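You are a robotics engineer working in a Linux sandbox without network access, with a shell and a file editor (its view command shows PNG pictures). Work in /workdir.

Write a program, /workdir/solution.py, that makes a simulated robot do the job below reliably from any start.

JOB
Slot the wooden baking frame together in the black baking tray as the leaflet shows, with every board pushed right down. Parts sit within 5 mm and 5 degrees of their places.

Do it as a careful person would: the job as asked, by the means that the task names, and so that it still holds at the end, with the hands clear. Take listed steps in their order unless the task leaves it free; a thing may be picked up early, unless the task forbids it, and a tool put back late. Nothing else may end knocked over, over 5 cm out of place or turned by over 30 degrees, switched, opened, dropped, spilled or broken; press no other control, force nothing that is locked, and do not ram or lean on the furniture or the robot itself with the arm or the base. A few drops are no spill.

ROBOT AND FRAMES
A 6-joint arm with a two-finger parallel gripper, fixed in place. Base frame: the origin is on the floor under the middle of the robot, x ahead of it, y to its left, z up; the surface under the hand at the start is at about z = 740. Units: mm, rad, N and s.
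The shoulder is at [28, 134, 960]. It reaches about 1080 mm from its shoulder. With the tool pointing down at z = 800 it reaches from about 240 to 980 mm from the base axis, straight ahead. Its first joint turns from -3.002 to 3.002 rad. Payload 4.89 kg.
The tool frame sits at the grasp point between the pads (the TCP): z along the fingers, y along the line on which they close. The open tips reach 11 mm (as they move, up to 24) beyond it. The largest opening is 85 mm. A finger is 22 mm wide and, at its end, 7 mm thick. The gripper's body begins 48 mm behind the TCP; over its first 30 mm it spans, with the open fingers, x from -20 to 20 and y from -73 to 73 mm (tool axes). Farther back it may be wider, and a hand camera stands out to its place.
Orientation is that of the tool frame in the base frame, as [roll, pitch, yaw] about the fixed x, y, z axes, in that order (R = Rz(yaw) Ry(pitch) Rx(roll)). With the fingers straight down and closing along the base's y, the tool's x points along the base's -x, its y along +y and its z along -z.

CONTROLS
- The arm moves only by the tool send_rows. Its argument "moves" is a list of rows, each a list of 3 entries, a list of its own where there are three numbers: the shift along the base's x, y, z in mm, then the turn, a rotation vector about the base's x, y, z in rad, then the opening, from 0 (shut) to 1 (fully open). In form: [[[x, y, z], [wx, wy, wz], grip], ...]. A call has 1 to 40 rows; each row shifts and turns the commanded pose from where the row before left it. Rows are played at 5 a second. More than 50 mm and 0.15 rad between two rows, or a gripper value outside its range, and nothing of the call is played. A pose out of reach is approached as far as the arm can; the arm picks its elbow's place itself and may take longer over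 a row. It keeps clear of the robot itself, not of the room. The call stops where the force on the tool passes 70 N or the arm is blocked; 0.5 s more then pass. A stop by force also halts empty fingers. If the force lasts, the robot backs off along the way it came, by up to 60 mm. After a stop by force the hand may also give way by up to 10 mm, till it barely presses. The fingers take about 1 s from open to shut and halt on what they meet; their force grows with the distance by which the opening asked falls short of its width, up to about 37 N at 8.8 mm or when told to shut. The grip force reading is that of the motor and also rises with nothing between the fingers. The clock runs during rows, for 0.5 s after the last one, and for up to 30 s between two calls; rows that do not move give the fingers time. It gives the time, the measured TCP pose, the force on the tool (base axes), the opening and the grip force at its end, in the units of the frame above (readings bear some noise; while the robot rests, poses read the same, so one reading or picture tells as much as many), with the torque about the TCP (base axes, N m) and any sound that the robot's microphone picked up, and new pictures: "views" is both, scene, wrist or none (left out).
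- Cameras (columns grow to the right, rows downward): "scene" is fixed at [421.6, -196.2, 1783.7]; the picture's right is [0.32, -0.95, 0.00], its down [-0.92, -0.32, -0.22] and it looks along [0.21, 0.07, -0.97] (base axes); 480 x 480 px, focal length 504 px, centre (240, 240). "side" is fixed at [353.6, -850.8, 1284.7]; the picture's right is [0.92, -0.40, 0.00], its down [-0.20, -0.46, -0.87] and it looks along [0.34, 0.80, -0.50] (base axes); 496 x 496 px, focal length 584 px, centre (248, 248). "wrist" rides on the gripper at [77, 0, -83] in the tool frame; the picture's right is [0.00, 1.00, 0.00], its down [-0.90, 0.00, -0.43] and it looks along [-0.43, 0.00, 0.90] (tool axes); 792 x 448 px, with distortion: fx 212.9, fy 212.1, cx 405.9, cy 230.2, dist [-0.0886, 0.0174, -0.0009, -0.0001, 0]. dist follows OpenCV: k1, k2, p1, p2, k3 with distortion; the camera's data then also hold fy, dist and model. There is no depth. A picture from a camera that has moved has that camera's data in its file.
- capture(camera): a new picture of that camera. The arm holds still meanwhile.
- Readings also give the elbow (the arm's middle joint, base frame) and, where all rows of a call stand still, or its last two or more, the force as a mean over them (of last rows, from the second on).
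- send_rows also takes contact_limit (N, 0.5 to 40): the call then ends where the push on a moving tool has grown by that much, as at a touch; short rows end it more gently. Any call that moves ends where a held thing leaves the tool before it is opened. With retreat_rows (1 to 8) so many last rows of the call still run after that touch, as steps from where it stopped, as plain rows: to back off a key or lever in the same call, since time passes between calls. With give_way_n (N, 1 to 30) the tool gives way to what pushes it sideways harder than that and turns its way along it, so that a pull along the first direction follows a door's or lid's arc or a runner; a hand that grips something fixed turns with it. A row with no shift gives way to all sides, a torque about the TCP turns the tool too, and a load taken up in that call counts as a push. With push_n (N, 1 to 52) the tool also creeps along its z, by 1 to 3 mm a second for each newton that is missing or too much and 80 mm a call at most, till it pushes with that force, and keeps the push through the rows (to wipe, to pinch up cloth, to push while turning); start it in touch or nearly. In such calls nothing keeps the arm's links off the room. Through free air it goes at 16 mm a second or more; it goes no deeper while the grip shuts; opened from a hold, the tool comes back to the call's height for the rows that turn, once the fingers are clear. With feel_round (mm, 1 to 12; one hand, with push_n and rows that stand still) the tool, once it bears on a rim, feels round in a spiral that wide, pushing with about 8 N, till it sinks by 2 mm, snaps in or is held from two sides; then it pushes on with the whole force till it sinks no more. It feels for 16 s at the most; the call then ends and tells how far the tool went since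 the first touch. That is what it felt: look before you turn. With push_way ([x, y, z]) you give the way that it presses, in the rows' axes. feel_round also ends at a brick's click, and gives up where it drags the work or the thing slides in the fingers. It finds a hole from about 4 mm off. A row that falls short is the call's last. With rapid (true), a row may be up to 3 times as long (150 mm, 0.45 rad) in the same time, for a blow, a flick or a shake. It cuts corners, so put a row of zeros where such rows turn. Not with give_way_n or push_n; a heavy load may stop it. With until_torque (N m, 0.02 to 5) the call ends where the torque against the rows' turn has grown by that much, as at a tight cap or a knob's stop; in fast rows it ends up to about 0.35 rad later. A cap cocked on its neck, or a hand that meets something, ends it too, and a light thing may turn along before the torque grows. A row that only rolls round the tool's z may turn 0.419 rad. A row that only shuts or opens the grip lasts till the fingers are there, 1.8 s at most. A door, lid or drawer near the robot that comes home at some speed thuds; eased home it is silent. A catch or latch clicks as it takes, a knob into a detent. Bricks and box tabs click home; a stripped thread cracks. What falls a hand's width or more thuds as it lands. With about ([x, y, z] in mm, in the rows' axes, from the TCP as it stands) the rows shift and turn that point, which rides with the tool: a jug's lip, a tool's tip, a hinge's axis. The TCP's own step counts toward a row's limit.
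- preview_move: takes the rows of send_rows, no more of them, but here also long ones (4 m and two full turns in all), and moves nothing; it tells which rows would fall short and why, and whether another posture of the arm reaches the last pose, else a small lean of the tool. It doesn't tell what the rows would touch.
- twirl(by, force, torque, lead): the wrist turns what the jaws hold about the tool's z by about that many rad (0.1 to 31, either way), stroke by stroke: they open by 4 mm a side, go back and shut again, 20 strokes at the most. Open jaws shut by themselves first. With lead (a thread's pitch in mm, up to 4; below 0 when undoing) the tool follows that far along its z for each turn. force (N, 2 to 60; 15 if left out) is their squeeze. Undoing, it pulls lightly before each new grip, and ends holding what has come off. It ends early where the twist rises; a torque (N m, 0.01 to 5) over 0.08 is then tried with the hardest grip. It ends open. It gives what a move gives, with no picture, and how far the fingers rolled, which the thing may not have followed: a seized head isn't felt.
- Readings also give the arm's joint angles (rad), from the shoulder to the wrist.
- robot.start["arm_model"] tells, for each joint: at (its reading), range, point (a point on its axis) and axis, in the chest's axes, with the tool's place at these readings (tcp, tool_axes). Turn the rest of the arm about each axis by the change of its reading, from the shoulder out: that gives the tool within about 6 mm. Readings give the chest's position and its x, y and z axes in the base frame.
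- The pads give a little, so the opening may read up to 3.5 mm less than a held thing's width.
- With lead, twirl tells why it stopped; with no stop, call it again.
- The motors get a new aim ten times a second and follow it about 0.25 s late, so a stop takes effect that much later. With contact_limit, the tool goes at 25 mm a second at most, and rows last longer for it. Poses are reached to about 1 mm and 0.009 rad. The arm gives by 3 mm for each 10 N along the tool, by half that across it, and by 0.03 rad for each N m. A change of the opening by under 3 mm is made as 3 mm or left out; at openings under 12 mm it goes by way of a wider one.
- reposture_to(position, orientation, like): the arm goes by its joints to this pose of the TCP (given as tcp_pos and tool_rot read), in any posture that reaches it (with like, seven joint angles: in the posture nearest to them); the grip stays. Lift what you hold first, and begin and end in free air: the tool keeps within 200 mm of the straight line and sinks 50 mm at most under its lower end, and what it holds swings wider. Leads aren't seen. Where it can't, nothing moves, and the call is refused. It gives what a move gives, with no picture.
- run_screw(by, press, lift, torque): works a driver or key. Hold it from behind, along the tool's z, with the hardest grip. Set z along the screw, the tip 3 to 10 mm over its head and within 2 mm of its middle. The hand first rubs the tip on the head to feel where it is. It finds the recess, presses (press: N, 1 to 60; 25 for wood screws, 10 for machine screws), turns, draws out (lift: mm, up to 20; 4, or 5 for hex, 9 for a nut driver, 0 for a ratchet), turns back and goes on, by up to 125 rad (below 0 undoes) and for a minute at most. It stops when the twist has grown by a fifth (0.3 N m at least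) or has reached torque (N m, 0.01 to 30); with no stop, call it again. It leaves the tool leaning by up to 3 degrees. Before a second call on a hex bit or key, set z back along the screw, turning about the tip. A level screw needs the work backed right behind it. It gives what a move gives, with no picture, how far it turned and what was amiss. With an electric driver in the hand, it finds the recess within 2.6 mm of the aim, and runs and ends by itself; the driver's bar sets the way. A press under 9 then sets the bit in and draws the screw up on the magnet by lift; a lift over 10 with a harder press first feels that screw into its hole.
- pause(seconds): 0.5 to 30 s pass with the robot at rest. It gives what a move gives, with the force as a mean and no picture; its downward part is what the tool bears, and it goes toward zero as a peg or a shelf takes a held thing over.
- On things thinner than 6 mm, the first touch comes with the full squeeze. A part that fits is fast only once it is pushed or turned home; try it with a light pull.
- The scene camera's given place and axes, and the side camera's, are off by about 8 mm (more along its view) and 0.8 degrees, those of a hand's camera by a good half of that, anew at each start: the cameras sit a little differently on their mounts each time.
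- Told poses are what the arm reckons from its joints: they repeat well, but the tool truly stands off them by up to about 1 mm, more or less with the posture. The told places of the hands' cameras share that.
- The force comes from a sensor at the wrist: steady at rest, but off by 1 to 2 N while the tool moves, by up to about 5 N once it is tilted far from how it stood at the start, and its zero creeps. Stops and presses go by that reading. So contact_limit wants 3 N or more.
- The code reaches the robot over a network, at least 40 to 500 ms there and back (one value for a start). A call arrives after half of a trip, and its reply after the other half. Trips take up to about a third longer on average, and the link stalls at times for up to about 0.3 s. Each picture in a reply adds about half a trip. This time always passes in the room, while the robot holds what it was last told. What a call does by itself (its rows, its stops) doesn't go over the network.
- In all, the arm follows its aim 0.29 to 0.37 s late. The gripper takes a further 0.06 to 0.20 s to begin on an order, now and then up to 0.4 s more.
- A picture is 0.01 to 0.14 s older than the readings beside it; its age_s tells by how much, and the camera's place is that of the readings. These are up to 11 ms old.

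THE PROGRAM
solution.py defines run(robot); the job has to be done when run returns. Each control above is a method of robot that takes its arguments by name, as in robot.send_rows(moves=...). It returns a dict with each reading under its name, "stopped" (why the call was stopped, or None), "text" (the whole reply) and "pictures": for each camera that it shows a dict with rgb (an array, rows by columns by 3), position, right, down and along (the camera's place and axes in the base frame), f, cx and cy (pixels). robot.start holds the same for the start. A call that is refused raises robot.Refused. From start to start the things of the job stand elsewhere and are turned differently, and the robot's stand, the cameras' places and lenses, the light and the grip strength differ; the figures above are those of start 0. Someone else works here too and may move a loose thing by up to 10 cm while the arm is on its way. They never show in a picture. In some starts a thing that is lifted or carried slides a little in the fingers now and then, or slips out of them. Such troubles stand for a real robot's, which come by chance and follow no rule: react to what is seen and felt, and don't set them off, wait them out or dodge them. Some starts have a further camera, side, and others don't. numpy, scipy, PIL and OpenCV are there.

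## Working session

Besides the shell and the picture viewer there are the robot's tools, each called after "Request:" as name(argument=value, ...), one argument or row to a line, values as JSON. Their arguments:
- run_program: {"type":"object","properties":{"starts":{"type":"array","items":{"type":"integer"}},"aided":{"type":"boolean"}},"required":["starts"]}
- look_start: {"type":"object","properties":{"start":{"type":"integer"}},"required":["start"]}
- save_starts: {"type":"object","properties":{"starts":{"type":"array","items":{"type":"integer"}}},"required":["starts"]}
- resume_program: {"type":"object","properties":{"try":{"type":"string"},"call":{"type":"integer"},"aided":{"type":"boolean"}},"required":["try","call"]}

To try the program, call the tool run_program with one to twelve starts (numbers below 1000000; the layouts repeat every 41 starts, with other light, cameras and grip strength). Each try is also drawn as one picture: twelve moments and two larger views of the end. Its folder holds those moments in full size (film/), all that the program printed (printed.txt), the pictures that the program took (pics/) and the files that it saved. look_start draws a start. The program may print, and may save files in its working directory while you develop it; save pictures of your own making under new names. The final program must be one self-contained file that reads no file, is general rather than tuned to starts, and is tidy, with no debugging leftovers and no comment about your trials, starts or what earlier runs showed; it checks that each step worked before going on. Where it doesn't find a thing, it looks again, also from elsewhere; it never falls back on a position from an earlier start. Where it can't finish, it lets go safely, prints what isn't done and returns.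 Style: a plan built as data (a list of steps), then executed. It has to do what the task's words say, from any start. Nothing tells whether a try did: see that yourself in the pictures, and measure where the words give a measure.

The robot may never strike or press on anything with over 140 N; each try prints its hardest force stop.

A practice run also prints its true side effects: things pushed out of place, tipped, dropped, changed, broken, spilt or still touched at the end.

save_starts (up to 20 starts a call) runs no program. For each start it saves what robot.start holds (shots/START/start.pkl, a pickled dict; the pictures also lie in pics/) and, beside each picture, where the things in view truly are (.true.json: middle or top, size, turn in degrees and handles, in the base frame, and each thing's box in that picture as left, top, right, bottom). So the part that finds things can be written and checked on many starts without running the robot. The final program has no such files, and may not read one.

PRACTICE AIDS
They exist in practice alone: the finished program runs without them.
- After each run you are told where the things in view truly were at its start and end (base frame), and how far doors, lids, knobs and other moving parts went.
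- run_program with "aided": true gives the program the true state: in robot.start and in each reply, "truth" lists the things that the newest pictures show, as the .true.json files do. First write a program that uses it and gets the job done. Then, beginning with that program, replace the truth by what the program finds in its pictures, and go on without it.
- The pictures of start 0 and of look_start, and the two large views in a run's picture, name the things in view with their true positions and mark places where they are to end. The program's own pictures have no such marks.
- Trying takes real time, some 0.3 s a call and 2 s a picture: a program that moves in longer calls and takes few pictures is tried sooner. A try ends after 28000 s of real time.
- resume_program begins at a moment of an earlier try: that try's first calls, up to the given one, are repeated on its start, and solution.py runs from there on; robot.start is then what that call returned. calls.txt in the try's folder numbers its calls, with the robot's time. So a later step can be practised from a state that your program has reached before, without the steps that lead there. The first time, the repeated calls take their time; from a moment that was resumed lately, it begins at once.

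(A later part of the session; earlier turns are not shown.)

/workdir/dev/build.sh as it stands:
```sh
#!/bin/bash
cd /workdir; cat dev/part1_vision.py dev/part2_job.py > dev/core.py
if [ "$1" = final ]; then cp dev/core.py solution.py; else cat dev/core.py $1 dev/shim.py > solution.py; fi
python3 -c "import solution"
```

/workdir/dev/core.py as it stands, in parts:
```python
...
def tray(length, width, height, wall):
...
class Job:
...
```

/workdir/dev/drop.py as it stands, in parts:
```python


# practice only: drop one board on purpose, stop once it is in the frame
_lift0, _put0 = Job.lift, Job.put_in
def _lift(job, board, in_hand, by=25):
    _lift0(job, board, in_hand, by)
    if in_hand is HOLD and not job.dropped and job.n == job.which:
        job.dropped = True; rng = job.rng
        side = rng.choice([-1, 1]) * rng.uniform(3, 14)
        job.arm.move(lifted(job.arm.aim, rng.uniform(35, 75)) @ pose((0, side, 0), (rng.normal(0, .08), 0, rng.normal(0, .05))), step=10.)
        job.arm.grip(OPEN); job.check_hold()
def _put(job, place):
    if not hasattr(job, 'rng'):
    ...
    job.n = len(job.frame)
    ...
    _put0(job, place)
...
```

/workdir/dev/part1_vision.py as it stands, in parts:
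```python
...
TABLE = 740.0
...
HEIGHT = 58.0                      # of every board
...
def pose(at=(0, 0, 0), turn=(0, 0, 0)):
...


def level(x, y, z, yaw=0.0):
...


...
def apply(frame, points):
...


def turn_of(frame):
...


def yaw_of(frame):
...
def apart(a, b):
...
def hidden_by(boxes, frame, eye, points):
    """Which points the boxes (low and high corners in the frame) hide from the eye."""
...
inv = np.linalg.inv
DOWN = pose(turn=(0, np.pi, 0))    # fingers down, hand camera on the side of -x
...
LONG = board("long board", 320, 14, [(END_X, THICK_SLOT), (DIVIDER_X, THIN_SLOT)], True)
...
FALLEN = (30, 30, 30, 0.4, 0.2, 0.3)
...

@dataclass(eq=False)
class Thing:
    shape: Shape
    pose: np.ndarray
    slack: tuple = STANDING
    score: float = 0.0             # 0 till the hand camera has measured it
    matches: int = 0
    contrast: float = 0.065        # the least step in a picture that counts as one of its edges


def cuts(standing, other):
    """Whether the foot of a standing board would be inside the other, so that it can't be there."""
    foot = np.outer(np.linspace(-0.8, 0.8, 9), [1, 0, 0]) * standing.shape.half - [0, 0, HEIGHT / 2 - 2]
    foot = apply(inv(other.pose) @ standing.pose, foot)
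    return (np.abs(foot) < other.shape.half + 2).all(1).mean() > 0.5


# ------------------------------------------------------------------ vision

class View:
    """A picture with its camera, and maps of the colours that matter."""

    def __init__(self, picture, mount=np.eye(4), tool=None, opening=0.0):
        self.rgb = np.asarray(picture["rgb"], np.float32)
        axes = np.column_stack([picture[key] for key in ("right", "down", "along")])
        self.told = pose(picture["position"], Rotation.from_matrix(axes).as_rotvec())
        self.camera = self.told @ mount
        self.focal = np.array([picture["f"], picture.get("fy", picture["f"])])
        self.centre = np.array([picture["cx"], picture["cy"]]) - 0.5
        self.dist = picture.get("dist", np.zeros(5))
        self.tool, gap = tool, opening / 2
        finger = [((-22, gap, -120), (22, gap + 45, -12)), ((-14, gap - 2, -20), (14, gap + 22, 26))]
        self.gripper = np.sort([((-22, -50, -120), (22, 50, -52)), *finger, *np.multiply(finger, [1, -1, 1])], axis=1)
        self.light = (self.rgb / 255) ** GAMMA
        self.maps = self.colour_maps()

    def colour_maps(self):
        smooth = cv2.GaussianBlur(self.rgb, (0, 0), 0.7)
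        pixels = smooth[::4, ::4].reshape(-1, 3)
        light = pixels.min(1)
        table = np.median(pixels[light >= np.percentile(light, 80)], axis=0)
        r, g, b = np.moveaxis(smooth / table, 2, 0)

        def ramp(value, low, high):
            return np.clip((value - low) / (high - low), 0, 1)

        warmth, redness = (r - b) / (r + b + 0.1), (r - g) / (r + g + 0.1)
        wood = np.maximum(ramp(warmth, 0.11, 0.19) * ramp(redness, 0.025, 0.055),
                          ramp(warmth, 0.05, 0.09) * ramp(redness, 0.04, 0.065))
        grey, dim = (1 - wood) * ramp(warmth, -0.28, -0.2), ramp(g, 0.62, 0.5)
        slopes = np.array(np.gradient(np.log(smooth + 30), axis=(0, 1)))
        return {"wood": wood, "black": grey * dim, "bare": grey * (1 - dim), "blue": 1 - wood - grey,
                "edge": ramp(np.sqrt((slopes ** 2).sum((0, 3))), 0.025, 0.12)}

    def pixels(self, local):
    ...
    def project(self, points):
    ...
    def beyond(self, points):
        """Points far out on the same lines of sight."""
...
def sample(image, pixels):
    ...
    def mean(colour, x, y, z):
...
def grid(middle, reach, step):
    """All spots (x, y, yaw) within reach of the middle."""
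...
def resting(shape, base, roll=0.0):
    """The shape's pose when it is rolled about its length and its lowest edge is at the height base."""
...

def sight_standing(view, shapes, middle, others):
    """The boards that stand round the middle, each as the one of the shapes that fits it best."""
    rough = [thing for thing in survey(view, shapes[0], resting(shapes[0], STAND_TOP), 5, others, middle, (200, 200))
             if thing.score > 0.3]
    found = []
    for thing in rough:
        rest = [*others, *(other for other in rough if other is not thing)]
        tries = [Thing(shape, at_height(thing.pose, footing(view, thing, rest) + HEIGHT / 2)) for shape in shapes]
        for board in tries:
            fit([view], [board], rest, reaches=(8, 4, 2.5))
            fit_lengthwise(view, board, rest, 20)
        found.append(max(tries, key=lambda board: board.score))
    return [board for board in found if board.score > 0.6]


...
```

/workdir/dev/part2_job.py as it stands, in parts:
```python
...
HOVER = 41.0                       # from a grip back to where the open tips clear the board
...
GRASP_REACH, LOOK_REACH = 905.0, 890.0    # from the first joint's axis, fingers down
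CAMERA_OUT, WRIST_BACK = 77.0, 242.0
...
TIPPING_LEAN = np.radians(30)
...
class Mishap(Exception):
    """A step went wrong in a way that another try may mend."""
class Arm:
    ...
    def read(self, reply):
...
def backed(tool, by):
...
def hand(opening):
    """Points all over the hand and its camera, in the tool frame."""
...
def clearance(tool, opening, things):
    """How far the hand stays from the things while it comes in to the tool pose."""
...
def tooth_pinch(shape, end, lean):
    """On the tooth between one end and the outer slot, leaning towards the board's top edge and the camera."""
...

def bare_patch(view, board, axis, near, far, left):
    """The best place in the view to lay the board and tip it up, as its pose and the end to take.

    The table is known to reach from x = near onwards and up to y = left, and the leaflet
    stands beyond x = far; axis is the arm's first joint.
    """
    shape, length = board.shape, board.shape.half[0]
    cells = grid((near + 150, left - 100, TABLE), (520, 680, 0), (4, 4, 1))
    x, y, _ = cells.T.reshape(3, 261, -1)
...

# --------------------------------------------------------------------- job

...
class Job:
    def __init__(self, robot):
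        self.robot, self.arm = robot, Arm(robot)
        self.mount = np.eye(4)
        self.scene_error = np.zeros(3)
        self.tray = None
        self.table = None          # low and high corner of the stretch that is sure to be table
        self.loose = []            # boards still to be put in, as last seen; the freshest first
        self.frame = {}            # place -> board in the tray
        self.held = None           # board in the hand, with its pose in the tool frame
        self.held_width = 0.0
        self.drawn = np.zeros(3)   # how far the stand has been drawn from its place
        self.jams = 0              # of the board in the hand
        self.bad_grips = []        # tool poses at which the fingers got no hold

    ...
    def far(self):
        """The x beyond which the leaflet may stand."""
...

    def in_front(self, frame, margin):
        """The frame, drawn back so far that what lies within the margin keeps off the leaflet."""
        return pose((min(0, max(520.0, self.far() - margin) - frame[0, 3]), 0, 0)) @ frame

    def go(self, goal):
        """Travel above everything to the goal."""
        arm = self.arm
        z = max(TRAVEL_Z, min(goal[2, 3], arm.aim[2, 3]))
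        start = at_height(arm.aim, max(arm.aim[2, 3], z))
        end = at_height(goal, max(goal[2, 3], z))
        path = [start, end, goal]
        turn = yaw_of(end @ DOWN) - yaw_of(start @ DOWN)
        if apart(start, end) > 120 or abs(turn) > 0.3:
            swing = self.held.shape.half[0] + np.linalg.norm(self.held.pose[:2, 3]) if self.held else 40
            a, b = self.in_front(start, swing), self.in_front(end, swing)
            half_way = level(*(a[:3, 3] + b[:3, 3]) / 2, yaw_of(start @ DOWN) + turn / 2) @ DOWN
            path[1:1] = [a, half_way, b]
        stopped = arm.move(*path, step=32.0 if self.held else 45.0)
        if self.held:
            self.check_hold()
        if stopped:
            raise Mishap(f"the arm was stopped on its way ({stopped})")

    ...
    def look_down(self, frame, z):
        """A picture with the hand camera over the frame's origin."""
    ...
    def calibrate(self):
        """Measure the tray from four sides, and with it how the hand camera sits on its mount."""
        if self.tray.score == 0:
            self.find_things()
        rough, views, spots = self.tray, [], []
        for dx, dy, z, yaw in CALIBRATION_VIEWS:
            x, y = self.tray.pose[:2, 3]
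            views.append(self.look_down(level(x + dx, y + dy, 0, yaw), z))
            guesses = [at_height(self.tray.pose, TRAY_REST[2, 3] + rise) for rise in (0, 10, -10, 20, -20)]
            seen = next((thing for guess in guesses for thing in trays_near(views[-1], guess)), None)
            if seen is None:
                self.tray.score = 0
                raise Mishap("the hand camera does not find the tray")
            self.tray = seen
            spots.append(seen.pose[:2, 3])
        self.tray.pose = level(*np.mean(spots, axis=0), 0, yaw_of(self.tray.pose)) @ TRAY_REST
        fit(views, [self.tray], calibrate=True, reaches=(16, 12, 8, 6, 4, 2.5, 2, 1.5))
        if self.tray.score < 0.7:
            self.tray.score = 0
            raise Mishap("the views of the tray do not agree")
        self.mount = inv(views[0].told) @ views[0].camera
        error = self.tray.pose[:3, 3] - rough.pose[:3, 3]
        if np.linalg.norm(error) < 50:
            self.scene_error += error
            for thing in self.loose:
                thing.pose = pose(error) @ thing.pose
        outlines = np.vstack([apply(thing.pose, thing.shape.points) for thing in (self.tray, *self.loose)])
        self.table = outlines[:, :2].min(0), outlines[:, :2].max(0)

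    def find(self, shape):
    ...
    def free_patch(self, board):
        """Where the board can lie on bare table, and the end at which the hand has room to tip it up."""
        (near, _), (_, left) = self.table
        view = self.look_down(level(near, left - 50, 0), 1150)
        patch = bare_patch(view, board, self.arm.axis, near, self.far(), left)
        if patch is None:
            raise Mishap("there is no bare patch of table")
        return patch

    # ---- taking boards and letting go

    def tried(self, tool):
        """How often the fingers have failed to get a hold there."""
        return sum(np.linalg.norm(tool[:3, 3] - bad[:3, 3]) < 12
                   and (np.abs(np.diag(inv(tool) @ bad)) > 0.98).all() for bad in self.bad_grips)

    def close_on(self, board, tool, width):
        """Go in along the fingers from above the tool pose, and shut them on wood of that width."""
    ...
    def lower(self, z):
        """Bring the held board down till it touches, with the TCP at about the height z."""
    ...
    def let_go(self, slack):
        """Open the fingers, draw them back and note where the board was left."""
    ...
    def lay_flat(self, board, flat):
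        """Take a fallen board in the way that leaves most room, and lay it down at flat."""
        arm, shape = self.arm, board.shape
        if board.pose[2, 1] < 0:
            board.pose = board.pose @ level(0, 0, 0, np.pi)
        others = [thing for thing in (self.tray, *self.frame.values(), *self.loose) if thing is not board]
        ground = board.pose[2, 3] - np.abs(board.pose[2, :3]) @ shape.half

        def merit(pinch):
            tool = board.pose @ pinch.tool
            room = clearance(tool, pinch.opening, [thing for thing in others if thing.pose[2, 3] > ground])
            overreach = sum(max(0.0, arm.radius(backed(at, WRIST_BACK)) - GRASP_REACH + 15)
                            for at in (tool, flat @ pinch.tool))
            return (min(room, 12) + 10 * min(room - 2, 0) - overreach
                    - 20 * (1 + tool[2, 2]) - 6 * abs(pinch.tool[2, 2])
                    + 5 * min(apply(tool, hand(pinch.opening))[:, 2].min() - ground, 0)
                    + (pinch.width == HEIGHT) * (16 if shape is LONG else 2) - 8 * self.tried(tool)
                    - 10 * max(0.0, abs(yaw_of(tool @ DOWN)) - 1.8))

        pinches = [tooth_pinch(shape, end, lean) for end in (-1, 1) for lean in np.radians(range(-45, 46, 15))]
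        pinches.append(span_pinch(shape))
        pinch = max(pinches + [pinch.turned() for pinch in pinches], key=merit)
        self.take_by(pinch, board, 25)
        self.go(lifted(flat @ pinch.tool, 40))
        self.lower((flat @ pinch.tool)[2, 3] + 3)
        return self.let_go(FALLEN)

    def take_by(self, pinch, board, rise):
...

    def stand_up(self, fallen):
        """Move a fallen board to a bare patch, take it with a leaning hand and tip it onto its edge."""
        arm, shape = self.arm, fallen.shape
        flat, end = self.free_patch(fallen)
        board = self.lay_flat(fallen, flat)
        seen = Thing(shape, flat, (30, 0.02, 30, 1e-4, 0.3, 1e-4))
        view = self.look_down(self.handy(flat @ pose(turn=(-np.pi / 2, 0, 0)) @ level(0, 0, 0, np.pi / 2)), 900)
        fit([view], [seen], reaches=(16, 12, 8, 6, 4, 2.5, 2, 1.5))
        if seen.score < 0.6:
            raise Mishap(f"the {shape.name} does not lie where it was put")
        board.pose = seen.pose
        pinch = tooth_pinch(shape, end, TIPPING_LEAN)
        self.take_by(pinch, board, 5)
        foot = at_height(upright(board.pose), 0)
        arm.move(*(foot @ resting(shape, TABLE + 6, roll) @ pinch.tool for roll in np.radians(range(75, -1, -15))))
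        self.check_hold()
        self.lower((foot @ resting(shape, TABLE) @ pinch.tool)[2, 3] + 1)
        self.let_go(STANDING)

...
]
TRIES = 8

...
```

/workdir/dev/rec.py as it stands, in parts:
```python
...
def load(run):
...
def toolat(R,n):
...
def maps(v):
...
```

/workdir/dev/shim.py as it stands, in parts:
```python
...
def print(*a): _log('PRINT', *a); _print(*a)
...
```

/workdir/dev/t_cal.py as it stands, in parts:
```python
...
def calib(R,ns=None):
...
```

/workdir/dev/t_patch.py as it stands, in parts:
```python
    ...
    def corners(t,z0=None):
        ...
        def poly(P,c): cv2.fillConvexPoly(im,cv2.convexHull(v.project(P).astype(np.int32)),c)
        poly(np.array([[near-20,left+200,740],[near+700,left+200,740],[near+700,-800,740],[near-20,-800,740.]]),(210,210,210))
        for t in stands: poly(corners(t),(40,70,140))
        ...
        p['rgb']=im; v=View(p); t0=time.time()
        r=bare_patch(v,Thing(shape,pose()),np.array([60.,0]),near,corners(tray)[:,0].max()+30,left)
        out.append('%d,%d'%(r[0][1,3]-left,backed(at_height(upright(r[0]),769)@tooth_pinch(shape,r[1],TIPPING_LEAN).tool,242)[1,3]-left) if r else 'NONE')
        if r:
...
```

View /workdir/dev/t.png

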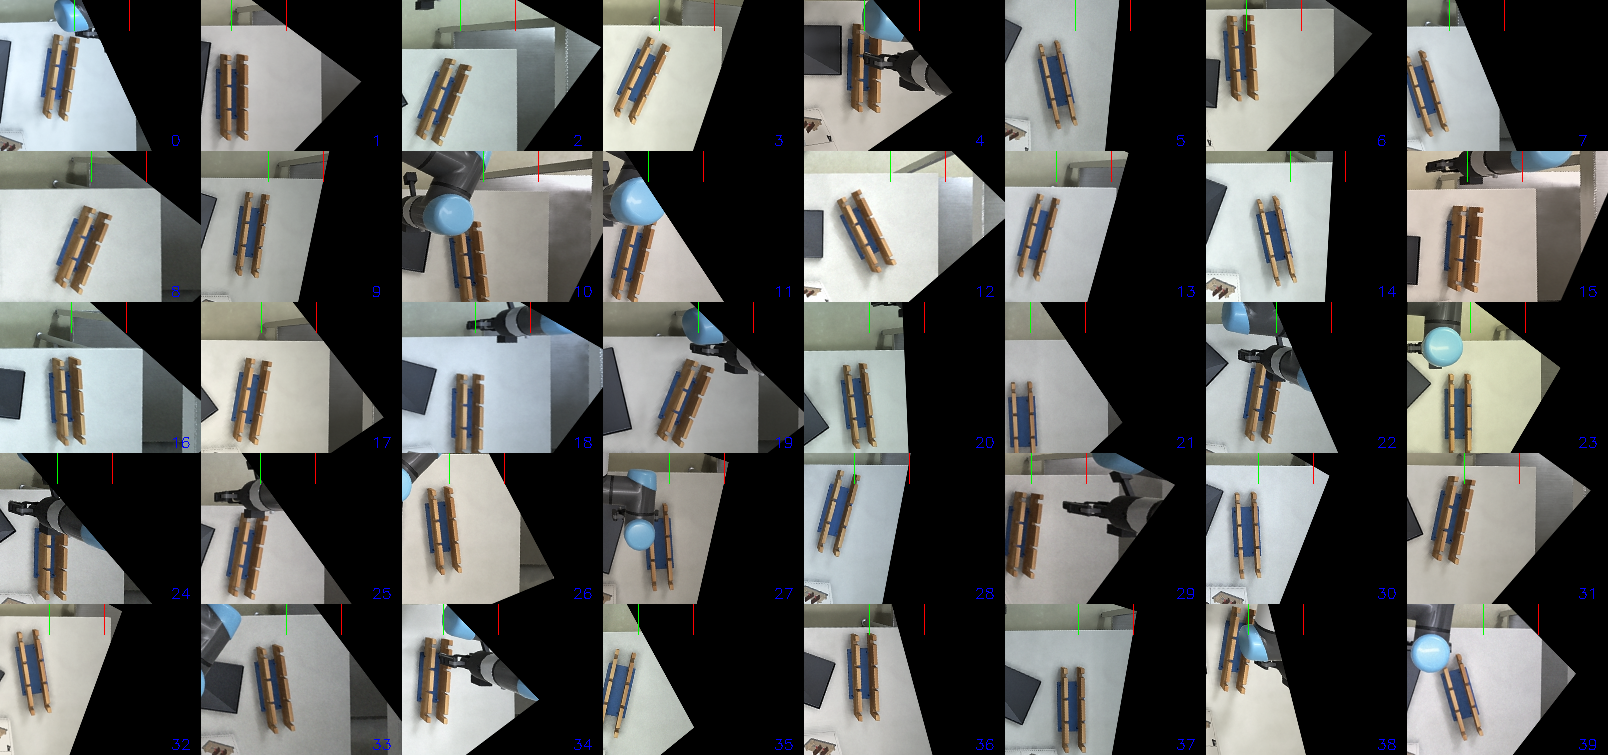

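```bash
cd /workdir; cp dev/part1_vision.py dev/part1_v023.bak; cp dev/part2_job.py dev/part2_v023.bak; python3 - <<'E'
p='dev/part1_vision.py'; s=open(p).read()
s=s.replace('''        return {"wood": wood, "black": grey * dim, "bare": grey * (1 - dim), "blue": 1 - wood - grey,
                "edge": ramp(np.sqrt((slopes ** 2).sum((0, 3))), 0.025, 0.12)}
''','''        edge = ramp(np.sqrt((slopes ** 2).sum((0, 3))), 0.025, 0.12)
        return {"wood": wood, "black": grey * dim, "bare": grey * (1 - dim), "blue": 1 - wood - grey, "edge": edge,
                "rough": 1 - cv2.erode(grey * (1 - dim) * (1 - edge), np.ones((3, 3)))}
''')
s=s.replace('''def sight_standing(''','''def left_edge(view, x, y):
    """The y at which the table ends, going left from a point on it."""
    pixels = view.project(grid((x, y + 200, TABLE), (120, 200, 0), (4, 4, 1))).reshape(61, -1, 2)
    boards = cv2.dilate(sample(view.maps["wood"], pixels), np.ones((15, 15)))
    rough = (sample(view.maps["rough"], pixels) * (1 - boards)).mean(0)
    return y + 4 * np.append(rough > 0.5, True).argmax()


def sight_standing(''')
open(p,'w').write(s)

p='dev/part2_job.py'; s=open(p).read()
old=s[s.index("def bare_patch("):s.index("# --------------------------------------------------------------------- job")]
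new='''@dataclass
class Room:
    """What is known about the table round the parts."""
    near: float                    # the least x of the parts
    left: float                    # their greatest y
    edge: float                    # the y beyond which other furniture may stand


def face_up(board):
    """The pose of a fallen board, taken so that its +y side is the upper one."""
    return board.pose if board.pose[2, 1] > 0 else board.pose @ level(0, 0, 0, np.pi)


def bare_patch(view, board, axis, room, far):
    """The best place in the view to lay the board and tip it up, as its pose and the end to take.

    That is where it lies, if that will do. The leaflet stands beyond x = far; axis is the arm's first joint.
    """
    shape, length = board.shape, board.shape.half[0]
    cells = grid((room.near + 150, room.left - 100, TABLE), (520, 680, 0), (4, 4, 1))
    x, y, _ = cells.T.reshape(3, 261, -1)
    itself = np.array([[-shape.half - 16, shape.half + 16]])
    shown = 1.0 - hidden_by(itself, board.pose, view.camera[:3, 3], view.beyond(cells)).reshape(x.shape)

    def from_above(image):
        """The map over the cells; under the board it is taken to be as round about it."""
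        seen = sample(image, view.project(cells).reshape(*x.shape, 2)) * shown
        guessed = cv2.GaussianBlur(seen, (0, 0), 6) / cv2.GaussianBlur(shown + 1e-6, (0, 0), 6)
        return np.maximum(seen + (1 - shown) * guessed, (x > far) & (y < room.left))

    rough, wooden = from_above(view.maps["rough"]), from_above(view.maps["wood"])
    taken = np.where((x < room.near - 16) | (y > room.left + 40), wooden, from_above(1 - view.maps["bare"]))

    def cheapest(spots, yaw, end):
        def share(image, points):
            return sample(image, (points[None, :, 1::-1] + spots[:, None, 1::-1] - cells[0, 1::-1]) / 4).mean(1)

        def radius(point):
            return np.linalg.norm(spots[:, :2] + point[:2] - axis, axis=1)

        flat, pinch = level(0, 0, 0, yaw) @ resting(shape, TABLE, np.pi / 2), tooth_pinch(shape, end, TIPPING_LEAN)
        tool = level(0, 0, 0, yaw) @ pinch.tool
        wrist = backed(tool, WRIST_BACK)[:3, 3]
        outward = (spots[:, :2] + wrist[:2] - axis) @ tool[:2, 2] / radius(wrist)
        bed = apply(flat, grid((0, 0, 0), (0.6 * length, 0, 40), (8, 1, 8)))
        margin = apply(flat, grid((0, 0, 0), (length + 16, 0, 48), (8, 1, 8)))
        close = apply(flat, grid((end * (length - 10), 0, -10), (56, 0, 96), (8, 1, 8)))
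        wide = apply(flat, grid((end * (length - 10), 0, -60), (80, 0, 224), (16, 1, 16)))
        coming = apply(backed(flat @ pinch.tool, HOVER), hand(pinch.opening))
        spare = room.edge - spots[:, 1] - max(coming[:, 1].max(), margin[:, 1].max(), wrist[1] + 60)
        cost = (20 * (share(rough, bed) + share(taken, margin) + share(wooden, wide))
                + share(rough, margin) + 3 * share(taken, close) + 0.3 * share(taken, wide)
                + 0.2 * np.abs(outward + 0.15) + radius(wrist) / 5000 + np.maximum(20 - spare, 0) / 100)
        cost[(spots[:, 0] + bed[:, 0].min() < room.near - 16) | (spare < -10) | (radius(np.zeros(2)) > 880)
             | (radius(wrist) > 870 - 100 * np.maximum(-outward, 0)) | (radius(tool[:3, 3]) > 880)
             | ((outward > 0.3) & (spots[:, 0] + wrist[0] > room.near - 60))] = np.inf
        return cost.min(), pose(spots[cost.argmin()]) @ flat, end

    searches = [(grid((room.near + 180, room.left - 100, 0), (160, 320, 0), (16, 16, 1)),
                 np.arange(0, 2 * np.pi, np.pi / 12))]
    if abs(board.pose[2, 1]) > 0.998 and abs(board.pose[2, 3] - TABLE - shape.half[1]) < 2:
        searches.insert(0, (board.pose[None, :3, 3] * [1, 1, 0], [yaw_of(face_up(board))]))
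    for spots, yaws in searches:
        cost, flat, end = min((cheapest(spots, yaw, end) for yaw in yaws for end in (-1, 1)), key=lambda way: way[0])
        if cost < 1.5:
            return flat, end
    raise Mishap("there is no bare patch of table")


'''
s=s.replace(old,new)
s=s.replace("        self.table = None          # low and high corner of the stretch that is sure to be table\n","        self.room = Room(0.0, np.inf, np.inf)\n")
s=s.replace('''        self.table = outlines[:, :2].min(0), outlines[:, :2].max(0)
''','''        self.room = Room(outlines[:, 0].min(), outlines[:, 1].max(), outlines[:, 1].max() + LONG.half[0])
''')
old=s[s.index("        (near, _), (_, left) = self.table"):s.index("    # ---- taking boards and letting go")]
new='''        room = self.room
        view = self.look_down(level(room.near, room.left - 50, 0), 1150)
        room.edge = left_edge(view, room.near + 130, room.left + 40)
        return bare_patch(view, board, self.arm.axis, room, self.far())

'''
s=s.replace(old,new)
old=s[s.index("    def in_front("):s.index("    def go(")]
new='''    def drawn_back(self, frame, margin):
        """The frame, moved so far that what lies within the margin keeps off the leaflet and over the table."""
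        limits = max(520.0, self.far() - margin), self.room.edge - margin
        return pose((*np.minimum(0, limits - frame[:2, 3]), 0)) @ frame

'''
s=s.replace(old,new).replace("self.in_front(","self.drawn_back(")
s=s.replace('''        if board.pose[2, 1] < 0:
            board.pose = board.pose @ level(0, 0, 0, np.pi)
''','''        board.pose = face_up(board)
''')
old=s[s.index("            room = clearance(tool, pinch.opening"):s.index("        pinches = [tooth_pinch(")]
new='''            gap = clearance(tool, pinch.opening, [thing for thing in others if thing.pose[2, 3] > ground])
            overreach = sum(max(0.0, arm.radius(backed(at, WRIST_BACK)) - GRASP_REACH + 15)
                            + max(0.0, apply(backed(at, HOVER), hand(pinch.opening))[:, 1].max() - self.room.edge)
                            for at in (tool, flat @ pinch.tool))
            return (min(gap, 12) + 10 * min(gap - 2, 0) - overreach
                    - 20 * (1 + tool[2, 2]) - 6 * abs(pinch.tool[2, 2])
                    + 5 * min(apply(tool, hand(pinch.opening))[:, 2].min() - ground, 0)
                    + (pinch.width == HEIGHT) * (16 if shape is LONG else 2) - 8 * self.tried(tool)
                    - 10 * max(0.0, abs(yaw_of(tool @ DOWN)) - 1.8))

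'''
s=s.replace(old,new)
s=s.replace('''        self.lower((flat @ pinch.tool)[2, 3] + 3)
        return self.let_go(FALLEN)
''','''        self.lower((flat @ pinch.tool)[2, 3] + 3)
        return self.let_go(FALLEN)
''')
s=s.replace('''        board = self.lay_flat(fallen, flat)
''','''        board = fallen if np.linalg.norm(turn_of(inv(flat) @ face_up(fallen))) < 0.07 and apart(flat, fallen.pose) < 1 else self.lay_flat(fallen, flat)
''')
s=s.replace('''    def stand_up(self, fallen):
        """Move a fallen board to a bare patch, take it with a leaning hand and tip it onto its edge."""
        arm, shape = self.arm, fallen.shape
        flat, end = self.free_patch(fallen)
        board = fallen if np.linalg.norm(turn_of(inv(flat) @ face_up(fallen))) < 0.07 and apart(flat, fallen.pose) < 1 else self.lay_flat(fallen, flat)
''','''    def stand_up(self, board):
        """Move a fallen board to a bare patch, take it with a leaning hand and tip it onto its edge."""
        arm, shape = self.arm, board.shape
        flat, end = self.free_patch(board)
        if apart(flat, board.pose) > 1e-3:
            board = self.lay_flat(board, flat)
''')
s=s.replace("TRIES = 8","TRIES = 14")
open(p,'w').write(s)

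p='dev/t_patch.py'; s=open(p).read()
s=s.replace("left+200,740],[near+700,left+200","left+EDGE,740],[near+700,left+EDGE").replace("ims=[]\n","ims=[]; EDGE=float(sys.argv[1])\n",1)
s=s.replace("        r=bare_patch(v,Thing(shape,pose()),np.array([60.,0]),near,corners(tray)[:,0].max()+30,left)\n","""        try: r=bare_patch(v,Thing(shape,pose()),np.array([60.,0]),Room(near,left,left_edge(v,near+130,left+40)),corners(tray)[:,0].max()+30)
        except Mishap: r=None
""")
open(p,'w').write(s)
E
dev/build.sh; python3 dev/t_patch.py 200; python3 dev/t_patch.py 270
cat > dev/t_edge.py <<'E'
import sys,glob,os; sys.path.insert(0,'/workdir/dev')
from t_cal import *
for d in sorted(glob.glob('/workdir/runs/02*')):
    run=os.path.basename(d)
    if 'patch' not in open(d+'/log.txt').read(): continue
    R=load(run); M,T,_=calib(R); out=[]
    for n,(name,kw,rep) in enumerate(R):
        if name=='capture' and kw['camera']=='wrist' and toolat(R,n)[0][2,3]>1140:
            v=view(R,n,M); near,left=v.tool[0,3]-77,v.tool[1,3]+50; e=left_edge(v,near+130,left+40); out.append('%d(+%d)'%(e,e-left))
    print(run,*out)
E
python3 dev/t_edge.py
```

```text
0 -196,37 -164,-368 | 1 -420,-186 12,90 | 2 44,-220 44,-201 | 3 44,-220 -196,-400 | 4 NONE NONE | 5 12,71 -4,105 | 6 -356,-271 -212,-7 | 7 -4,-268 28,-205 | 8 -308,-494 -308,-470 | 9 60,-204 12,90 | 10 44,-220 60,108 | 11 60,-204 44,92 | 12 28,-205 44,-201 | 13 -196,37 -180,-384 | 14 -20,39 -36,73 | 15 -164,-397 -148,-352 | 16 60,-204 60,-173 | 17 59,-204 59,-185 | 18 12,71 44,92 | 19 44,-220 44,-201 | 20 60,-204 44,-201 | 21 -148,-334 -132,-294 | 22 12,71 -4,105 | 23 -20,129 60,108 | 24 28,87 44,92 | 25 NONE 59,-173 | 26 28,-236 -4,105 | 27 12,71 44,92 | 28 60,-204 60,-185 | 29 NONE 60,-173 | 30 28,87 60,108 | 31 60,-204 60,-185 | 32 44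,-220 44,-201 | 33 44,-220 44,-189 | 34 12,71 -148,-310 | 35 NONE 60,108 | 36 60,-204 60,-185 | 37 60,-204 44,92 | 38 60,-204 60,-173 | 39 -36,113 44,92 | 3.441960334777832
0 -196,37 124,-121 | 1 76,-157 124,172 | 2 44,-189 108,-137 | 3 44,-189 76,-169 | 4 76,-157 124,172 | 5 76,135 12,121 | 6 76,-157 123,-121 | 7 60,-173 28,-205 | 8 -308,-494 -308,-470 | 9 76,-157 124,-121 | 10 60,-173 108,-137 | 11 60,-173 124,-121 | 12 44,171 60,169 | 13 60,-173 124,-121 | 14 -20,39 -36,73 | 15 76,-157 76,-169 | 16 76,-157 124,-121 | 17 75,-157 59,-185 | 18 76,-157 60,169 | 19 44,-189 60,169 | 20 76,-157 108,-137 | 21 76,-157 76,-157 | 22 12,71 12,121 | 23 44,171 44,153 | 24 92,-172 108,-137 | 25 75,-157 123,-121 | 26 76,-188 92,-153 | 27 60,-173 60,169 | 28 60,-173 124,-121 | 29 76,-157 76,-157 | 30 76,-157 124,172 | 31 60,-173 124,-121 | 32 60,-173 108,-137 | 33 76,-157 124,-121 | 34 76,-157 124,-121 | 35 60,-173 108,-125 | 36 76,-157 108,-125 | 37 76,-188 44,153 | 38 60,-173 123,-121 | 39 76,135 44,153 | 3.6260831356048584
020_start25 490(+248)
020_start27 542(+280)
020_start29 440(+332)
020_start31 490(+256)
021_start32 444(+256) 444(+256)
021_start33 590(+248) 592(+252)
021_start34 440(+276)
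021_start36 545(+279)
021_start37 595(+300)
021_start38 444(+280)
022_start24 491(+264) 494(+268)
022_start33 593(+252)
023_start24 491(+264)
023_start25 491(+251)
023_start44 443(+220)
023_start72 491(+264) 492(+264) 490(+264) 490(+264) 491(+264) 491(+264)
```

```bash
cd /workdir; sed -i 's/self.far() - margin), self.room.edge - margin$/self.far() - margin), self.room.edge - 30 - margin/' dev/part2_job.py; grep -n "room.edge - 30" dev/part2_job.py; sed -i 's/^WHICH = .*/WHICH = [0, 1]/' dev/drop.py; dev/build.sh dev/drop.py
```

```text
261:        limits = max(520.0, self.far() - margin), self.room.edge - 30 - margin
```

Request:
run_program(
  starts=[72,53,45,76],
  aided=true,
)

```text
start 72: the program ran to its end; ended at 127 s after 65 calls; force stops 0; side effects: none; picture: runs/024_start72/film.png
truly, at the start (base frame, mm): black baking tray middle [698.0, -135.0, 748.0], turned -66.0 degrees; long board middle [659.0, 191.0, 775.0], turned -11.0 degrees; end board middle [658.0, -489.0, 775.0], turned -122.0 degrees; thin divider middle [604.0, -455.0, 775.0], turned -122.0 degrees; long board middle [646.0, 129.0, 775.0], turned -11.0 degrees; end board middle [766.0, -558.0, 775.0], turned -122.0 degrees; thin divider middle [712.0, -523.0, 775.0], turned -122.0 degrees
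truly, at the end (base frame, mm): black baking tray middle [698.0, -135.0, 748.0], turned -66.0 degrees; long board middle [642.0, -158.0, 773.0], turned -66.0 degrees; end board middle [658.0, -489.0, 775.0], turned -122.0 degrees; thin divider middle [604.0, -455.0, 775.0], turned -122.0 degrees; long board middle [750.0, -109.0, 773.0], turned -66.0 degrees; end board middle [766.0, -558.0, 775.0], turned -122.0 degrees; thin divider middle [712.0, -523.0, 775.0], turned -122.0 degrees; baking frame leaflet middle [1004.0, -248.0, 873.0], turned -87.0 degrees; drying stand middle [653.0, 160.0, 751.0], turned -12.0 degrees; drying stand middle [685.0, -506.0, 751.0], turned -122.0 degrees
stand the second long board in the tray: the long board has slipped out of the fingers
recovered

start 53: the program ran to its end; ended at 260 s after 108 calls; force stops 0; side effects: none; picture: runs/024_start53/film.png
truly, at the start (base frame, mm): black baking tray middle [740.0, -87.0, 748.0], turned -91.0 degrees; long board middle [721.0, 268.0, 775.0], turned 26.0 degrees; end board middle [734.0, -426.0, 775.0], turned -121.0 degrees; thin divider middle [680.0, -393.0, 775.0], turned -121.0 degrees; long board middle [749.0, 211.0, 775.0], turned 26.0 degrees; end board middle [844.0, -492.0, 775.0], turned -121.0 degrees; thin divider middle [789.0, -459.0, 775.0], turned -121.0 degrees; drying stand middle [735.0, 239.0, 751.0], turned 26.0 degrees
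truly, at the end (base frame, mm): black baking tray middle [740.0, -87.0, 748.0], turned -91.0 degrees; long board middle [800.0, -89.0, 773.0], turned 89.0 degrees; end board middle [734.0, -426.0, 775.0], turned -121.0 degrees; thin divider middle [680.0, -393.0, 775.0], turned -121.0 degrees; long board middle [680.0, -86.0, 773.0], turned 89.0 degrees; end board middle [844.0, -492.0, 775.0], turned -121.0 degrees; thin divider middle [789.0, -459.0, 775.0], turned -121.0 degrees; baking frame leaflet middle [1044.0, -129.0, 873.0], turned -85.0 degrees; drying stand middle [735.0, 239.0, 751.0], turned 27.0 degrees; drying stand middle [762.0, -442.0, 751.0], turned -121.0 degrees
stand the second long board in the tray: the long board has slipped out of the fingers
stand the second long board in the tray: the fingers met something above the long board
recovered

start 45: the program ran to its end; ended at 234 s after 97 calls; force stops 0; side effects: none; picture: runs/024_start45/film.png
truly, at the start (base frame, mm): black baking tray middle [588.0, -51.0, 748.0], turned 90.0 degrees; long board middle [648.0, 228.0, 775.0], turned -2.0 degrees; end board middle [619.0, -451.0, 775.0], turned -100.0 degrees; thin divider middle [556.0, -440.0, 775.0], turned -100.0 degrees; long board middle [646.0, 164.0, 775.0], turned -2.0 degrees; end board middle [745.0, -472.0, 775.0], turned -100.0 degrees; thin divider middle [682.0, -462.0, 775.0], turned -100.0 degrees; drying stand middle [650.0, -456.0, 751.0], turned -100.0 degrees
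truly, at the end (base frame, mm): black baking tray middle [588.0, -51.0, 748.0], turned 90.0 degrees; long board middle [528.0, -50.0, 773.0], turned -90.0 degrees; end board middle [619.0, -451.0, 775.0], turned -100.0 degrees; thin divider middle [556.0, -440.0, 775.0], turned -100.0 degrees; long board middle [648.0, -51.0, 773.0], turned -90.0 degrees; end board middle [745.0, -472.0, 775.0], turned -100.0 degrees; thin divider middle [682.0, -462.0, 775.0], turned -100.0 degrees; drying stand middle [647.0, 200.0, 751.0], turned -1.0 degrees; baking frame leaflet middle [939.0, -160.0, 873.0], turned -81.0 degrees; drying stand middle [650.0, -456.0, 751.0], turned -100.0 degrees
stand the second long board in the tray: the long board has slipped out of the fingers
recovered

start 76: the program ran to its end; ended at 231 s after 97 calls; force stops 0; side effects: none; picture: runs/024_start76/film.png
truly, at the start (base frame, mm): black baking tray middle [703.0, -209.0, 748.0], turned -78.0 degrees; long board middle [736.0, 97.0, 775.0], turned -13.0 degrees; end board middle [729.0, -543.0, 775.0], turned -107.0 degrees; thin divider middle [668.0, -524.0, 775.0], turned -107.0 degrees; long board middle [722.0, 35.0, 775.0], turned -13.0 degrees; end board middle [852.0, -580.0, 775.0], turned -107.0 degrees; thin divider middle [790.0, -561.0, 775.0], turned -107.0 degrees; drying stand middle [729.0, 66.0, 751.0], turned -13.0 degrees
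truly, at the end (base frame, mm): black baking tray middle [703.0, -209.0, 748.0], turned -78.0 degrees; long board middle [645.0, -220.0, 773.0], turned -78.0 degrees; end board middle [729.0, -543.0, 775.0], turned -107.0 degrees; thin divider middle [668.0, -524.0, 775.0], turned -107.0 degrees; long board middle [762.0, -196.0, 773.0], turned 102.0 degrees; end board middle [852.0, -580.0, 775.0], turned -107.0 degrees; thin divider middle [790.0, -561.0, 775.0], turned -107.0 degrees; baking frame leaflet middle [1058.0, -190.0, 873.0], turned -90.0 degrees; drying stand middle [729.0, 66.0, 751.0], turned -13.0 degrees; drying stand middle [760.0, -552.0, 751.0], turned -107.0 degrees
stand the second long board in the tray: the long board has slipped out of the fingers
recovered
```

```bash
cd /workdir; dev/lg 024_start53 "met something" 22 0 160 | grep -v "capture"; dev/rs 024 53 20
```

```text
  #43 t97 n15 d[33.4, -60.7, 60.6]  -> [750.2, 215.7, 958.5] F [-0.4, 0.3, -0.1] w 37.6  
     TRUTH dryin(735 239 751 y27 t0) long (690 326 747 y26 t90)
   sight_again 0.0s
   sight_standing 1.8s
   maybe_fallen 6.7s l(689.0 326.8 747.0 y25.73 p0.00 r90.00)0.98 l(690.3 322.1 760.6 y25.70 p0.00 r60.00)0.90 l(683.8 323.5 769.0 y26.57 p0.00 r90.00)0.89 l(67
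  #45 t108 n5 d[-80.9, 15.4, -60.0]  -> [668.4, 231.1, 898.4] F [0.4, -0.1, 0.8] w 37.6  
  #47 t110 n5 d[108.1, 52.1, 0.0]  -> [776.5, 283.7, 898.5] F [-0.2, 0.0, 0.5] w 37.6  
   sight_fallen 2.6s l(688.8 326.7 747.2 y25.75 p0.08 r-89.64)0.99
== stand_up ['long board']
  #49 t116 n13 d[-127.4, 10.7, 250.0]  -> [649.2, 294.4, 1148.8] F [1.0, -0.2, 1.1] w 37.6  
   patch (672.1 404.2 747.0 y15.00 p0.00 r90.00) -165.0 1
== lay_flat ['long board', '']
== take_by ['', 'long board', '']
   pinch w58 [688.7 326.8 763.2] [ 0. -0. -1.]
  #51 t124 n11 d[39.5, 32.8, -315.8]  -> [689.0, 327.3, 833.1] F [-0.3, 0.0, 0.7] w 72.9  
  #52 t127 n5 d[0.0, 0.0, -30.0] cl10 -> [689.2, 327.4, 803.1] F [0.2, -0.1, 0.7] w 72.5  
  #54 t131 n11 d[0.2, -0.2, -41.0] cl6 -> [688.6, 326.6, 769.4] F [0.1, 0.1, 1.4] w 72.9 STOP in row 11: 
  #55 t133 n6 d[-0.0, 0.4, 34.8]  -> [688.6, 327.1, 803.0] F [0.4, 0.2, 0.3] w 72.9  
PRINT stand the second long board in the tray: the fingers met something above the long board
--- 024_start53
! the long board has slipped out of the fingers
long (690 326 747 y26 t90)
sight_again 0.0s
sight_fallen 2.6s l(688.8 326.7 747.2 y25.75 r-89.64)0.99
patch (672.1 404.2 747.0 y15.00 r90.00) -165.0 1
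pinch w58 [688.7 326.8 763.2] [ 0. -0. -1.]
! the fingers met something above the long board
long (760 373 747 y26 t90)
sight_again 0.0s
sight_fallen 2.5s l(758.5 374.1 747.3 y25.98 r-89.80)0.95
patch (672.1 404.2 747.0 y30.00 r90.00) -150.0 1
pinch w58 [758.5 374.  763.2] [ 0.  0. -1.]
long (673 404 747 y30 t90)
pinch w20 [527.6 354.1 770.7] [ 0.25 -0.43 -0.87]
long (670 406 769 y31 t0)
sight_again 0.0s
long (798 -121 878 y89 t0)
long (799 -87 792 y89 t0)
long (800 -89 773 y89 t0)
PRINT recovered
```

```bash
cd /workdir; cat > dev/mover.py <<'E'


# practice only: falsify the belief, as if things had been moved
_pd0, _gr0 = Job.put_down, Job.grasp
def _shift(job, about):
    a = job.rng.uniform(0, 2 * np.pi); d = job.rng.uniform(15, 100); c = level(*about[:2, 3], 0)
    M = pose((d * np.cos(a), d * np.sin(a), 0)) @ c @ level(0, 0, 0, job.rng.uniform(-.3, .3)) @ inv(c)
    print('FAKE', round(d), round(np.degrees(yaw_of(M)))); return M
def _init(job):
    if not hasattr(job, 'rng'):
        job.rng = np.random.default_rng(int(abs(job.robot.start['tcp_pos'][0] * 10) + job.robot.start['pictures']['scene']['f'] * 1000)); job.faked = set()
def _pd(job, place):
    _init(job)
    if place not in job.faked:
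        job.faked.add(place); M = _shift(job, job.tray.pose)
        for t in (job.tray, *job.frame.values()): t.pose = M @ t.pose
    _pd0(job, place)
def _gr(job, board):
    _init(job)
    if len(job.frame) in (0, 3, 5) and len(job.frame) not in job.faked:
        job.faked.add(len(job.frame)); M = _shift(job, board.pose)
        if job.arm.radius(M @ board.pose) < GRASP_REACH:
            for t in [t for t in job.loose if apart(t.pose, board.pose) < 210]: t.pose = M @ t.pose
    _gr0(job, board)
Job.put_down, Job.grasp = _pd, _gr
E
dev/build.sh dev/mover.py
```

```text
(no output)
```

Request:
run_program(
  starts=[71,73,75,77],
  aided=true,
)

```text
start 71: the program ran to its end; ended at 237 s after 99 calls; force stops 0; side effects: none; picture: runs/025_start71/film.png
truly, at the start (base frame, mm): black baking tray middle [669.0, -83.0, 748.0], turned 159.0 degrees; long board middle [711.0, 190.0, 775.0], turned 4.0 degrees; end board middle [665.0, -376.0, 775.0], turned -92.0 degrees; thin divider middle [601.0, -374.0, 775.0], turned -92.0 degrees; long board middle [715.0, 126.0, 775.0], turned 4.0 degrees; end board middle [793.0, -382.0, 775.0], turned -92.0 degrees; thin divider middle [729.0, -379.0, 775.0], turned -92.0 degrees; drying stand middle [713.0, 158.0, 751.0], turned 4.0 degrees
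truly, at the end (base frame, mm): black baking tray middle [669.0, -83.0, 748.0], turned 159.0 degrees; long board middle [647.0, -140.0, 773.0], turned -21.0 degrees; end board middle [665.0, -376.0, 775.0], turned -92.0 degrees; thin divider middle [601.0, -374.0, 775.0], turned -92.0 degrees; long board middle [556.0, 154.0, 773.0], turned 0.0 degrees; end board middle [793.0, -382.0, 775.0], turned -92.0 degrees; thin divider middle [729.0, -379.0, 775.0], turned -92.0 degrees; drying stand middle [713.0, 158.0, 751.0], turned 4.0 degrees
FAKE 40 -13
stand the first long board in the tray: the long board is not under the hand
FAKE 56 -6
FAKE 90 7
stand the second long board in the tray: the long board does not go right down
stand the second long board in the tray: the tray is not where it was
stand the second long board in the tray: the long board does not go right down
stand the second long board in the tray: the long board does not go right down
stand the second long board in the tray: there is no bare patch of table
stand the second long board in the tray: there is no bare patch of table
stand the second long board in the tray: there is no bare patch of table
stand the second long board in the tray: there is no bare patch of table
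stand the second long board in the tray: there is no bare patch of table
stand the second long board in the tray: there is no bare patch of table
stand the second long board in the tray: there is no bare patch of table
stand the second long board in the tray: there is no bare patch of table
stand the second long board in the tray: there is no bare patch of table
stand the second long board in the tray: there is no bare patch of table
Not done: stand the second long board in the tray; slot in the first end board; slot in the second end board; slot in the first divider; slot in the second divider; take the hand away

start 73: the program ran to its end; ended at 392 s after 181 calls; force stops 0; side effects: none; picture: runs/025_start73/film.png
truly, at the start (base frame, mm): black baking tray middle [671.0, -170.0, 748.0], turned 58.0 degrees; long board middle [656.0, 162.0, 775.0], turned 10.0 degrees; end board middle [713.0, -548.0, 775.0], turned -93.0 degrees; thin divider middle [649.0, -545.0, 775.0], turned -93.0 degrees; long board middle [667.0, 99.0, 775.0], turned 10.0 degrees; end board middle [841.0, -554.0, 775.0], turned -93.0 degrees; thin divider middle [777.0, -551.0, 775.0], turned -93.0 degrees
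truly, at the end (base frame, mm): black baking tray middle [671.0, -170.0, 748.0], turned 58.0 degrees; long board middle [621.0, -140.0, 773.0], turned 59.0 degrees; end board middle [603.0, -284.0, 773.0], turned -31.0 degrees; thin divider middle [649.0, -209.0, 773.0], turned -31.0 degrees; long board middle [723.0, -203.0, 773.0], turned 59.0 degrees; end board middle [741.0, -59.0, 773.0], turned -32.0 degrees; thin divider middle [695.0, -134.0, 773.0], turned -32.0 degrees; baking frame leaflet middle [958.0, -167.0, 873.0], turned -89.0 degrees; drying stand middle [661.0, 130.0, 751.0], turned 10.0 degrees; drying stand middle [747.0, -550.0, 751.0], turned -92.0 degrees
FAKE 63 -7
stand the first long board in the tray: the long board is not under the hand
FAKE 44 15
FAKE 54 -13
stand the second long board in the tray: the tray is not where it was
FAKE 48 1
slot in the first end board: the tray is not where it was
FAKE 44 5
slot in the second end board: the end board is not under the hand
FAKE 50 -17
slot in the second end board: the tray is not where it was
FAKE 75 9
slot in the first divider: the tray is not where it was
FAKE 92 5
slot in the second divider: the thin divider is not under the hand
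FAKE 77 -5
slot in the second divider: the tray is not where it was
The frame stands in the tray, with every board right down.

start 75: the program ran to its end; ended at 489 s after 225 calls; force stops 0; side effects: none; picture: runs/025_start75/film.png
truly, at the start (base frame, mm): black baking tray middle [618.0, -200.0, 748.0], turned 162.0 degrees; long board middle [695.0, 146.0, 775.0], turned -4.0 degrees; end board middle [645.0, -478.0, 775.0], turned -127.0 degrees; thin divider middle [594.0, -439.0, 775.0], turned -127.0 degrees; long board middle [690.0, 82.0, 775.0], turned -4.0 degrees; end board middle [747.0, -555.0, 775.0], turned -127.0 degrees; thin divider middle [696.0, -516.0, 775.0], turned -127.0 degrees; drying stand middle [670.0, -497.0, 751.0], turned -127.0 degrees
truly, at the end (base frame, mm): black baking tray middle [619.0, -201.0, 748.0], turned 162.0 degrees; long board middle [602.0, -259.0, 773.0], turned -18.0 degrees; end board middle [745.0, -243.0, 773.0], turned -107.0 degrees; thin divider middle [662.0, -215.0, 773.0], turned -107.0 degrees; long board middle [638.0, -144.0, 773.0], turned -18.0 degrees; end board middle [494.0, -161.0, 773.0], turned -107.0 degrees; thin divider middle [578.0, -188.0, 773.0], turned -107.0 degrees; drying stand middle [692.0, 114.0, 751.0], turned -4.0 degrees; baking frame leaflet middle [954.0, -293.0, 873.0], turned -90.0 degrees; drying stand middle [670.0, -497.0, 751.0], turned -127.0 degrees
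FAKE 51 -2
stand the first long board in the tray: the long board is not under the hand
FAKE 16 -9
FAKE 58 1
stand the second long board in the tray: the tray is not where it was
FAKE 46 -10
slot in the first end board: a long board is not where it was put
slot in the first end board: the tray is not where it was
slot in the first end board: the end board does not go right down
slot in the first end board: the end board does not go right down
FAKE 92 2
slot in the second end board: the end board is not under the hand
FAKE 92 -11
slot in the second end board: the tray is not where it was
slot in the second end board: the end board does not go right down
FAKE 47 -9
slot in the first divider: the tray is not where it was
FAKE 33 11
slot in the second divider: the thin divider is not under the hand
FAKE 33 -13
slot in the second divider: the tray is not where it was
The frame stands in the tray, with every board right down.

start 77: the program ran to its end; ended at 387 s after 181 calls; force stops 0; side effects: none; picture: runs/025_start77/film.png
truly, at the start (base frame, mm): black baking tray middle [671.0, -77.0, 748.0], turned -110.0 degrees; long board middle [678.0, 249.0, 775.0], turned 2.0 degrees; end board middle [766.0, -388.0, 775.0], turned -102.0 degrees; thin divider middle [704.0, -375.0, 775.0], turned -102.0 degrees; long board middle [680.0, 185.0, 775.0], turned 2.0 degrees; end board middle [891.0, -416.0, 775.0], turned -102.0 degrees; thin divider middle [829.0, -402.0, 775.0], turned -102.0 degrees; drying stand middle [679.0, 217.0, 751.0], turned 2.0 degrees
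truly, at the end (base frame, mm): black baking tray middle [671.0, -77.0, 748.0], turned -110.0 degrees; long board middle [616.0, -59.0, 773.0], turned 70.0 degrees; end board middle [628.0, -203.0, 773.0], turned -20.0 degrees; thin divider middle [657.0, -121.0, 773.0], turned -20.0 degrees; long board middle [729.0, -100.0, 773.0], turned 70.0 degrees; end board middle [716.0, 45.0, 773.0], turned -20.0 degrees; thin divider middle [687.0, -38.0, 773.0], turned -20.0 degrees; baking frame leaflet middle [1022.0, -87.0, 873.0], turned -85.0 degrees; drying stand middle [795.0, -395.0, 751.0], turned -102.0 degrees; drying stand middle [679.0, 217.0, 751.0], turned 2.0 degrees
FAKE 58 14
stand the first long board in the tray: the long board is not under the hand
FAKE 40 15
FAKE 51 1
stand the second long board in the tray: the tray is not where it was
FAKE 83 -17
slot in the first end board: the tray is not where it was
FAKE 49 11
slot in the second end board: the end board is not under the hand
FAKE 84 11
slot in the second end board: the tray is not where it was
FAKE 61 -15
slot in the first divider: the tray is not where it was
FAKE 52 -4
slot in the second divider: the thin divider is not under the hand
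FAKE 56 -15
slot in the second divider: the tray is not where it was
The frame stands in the tray, with every board right down.
```

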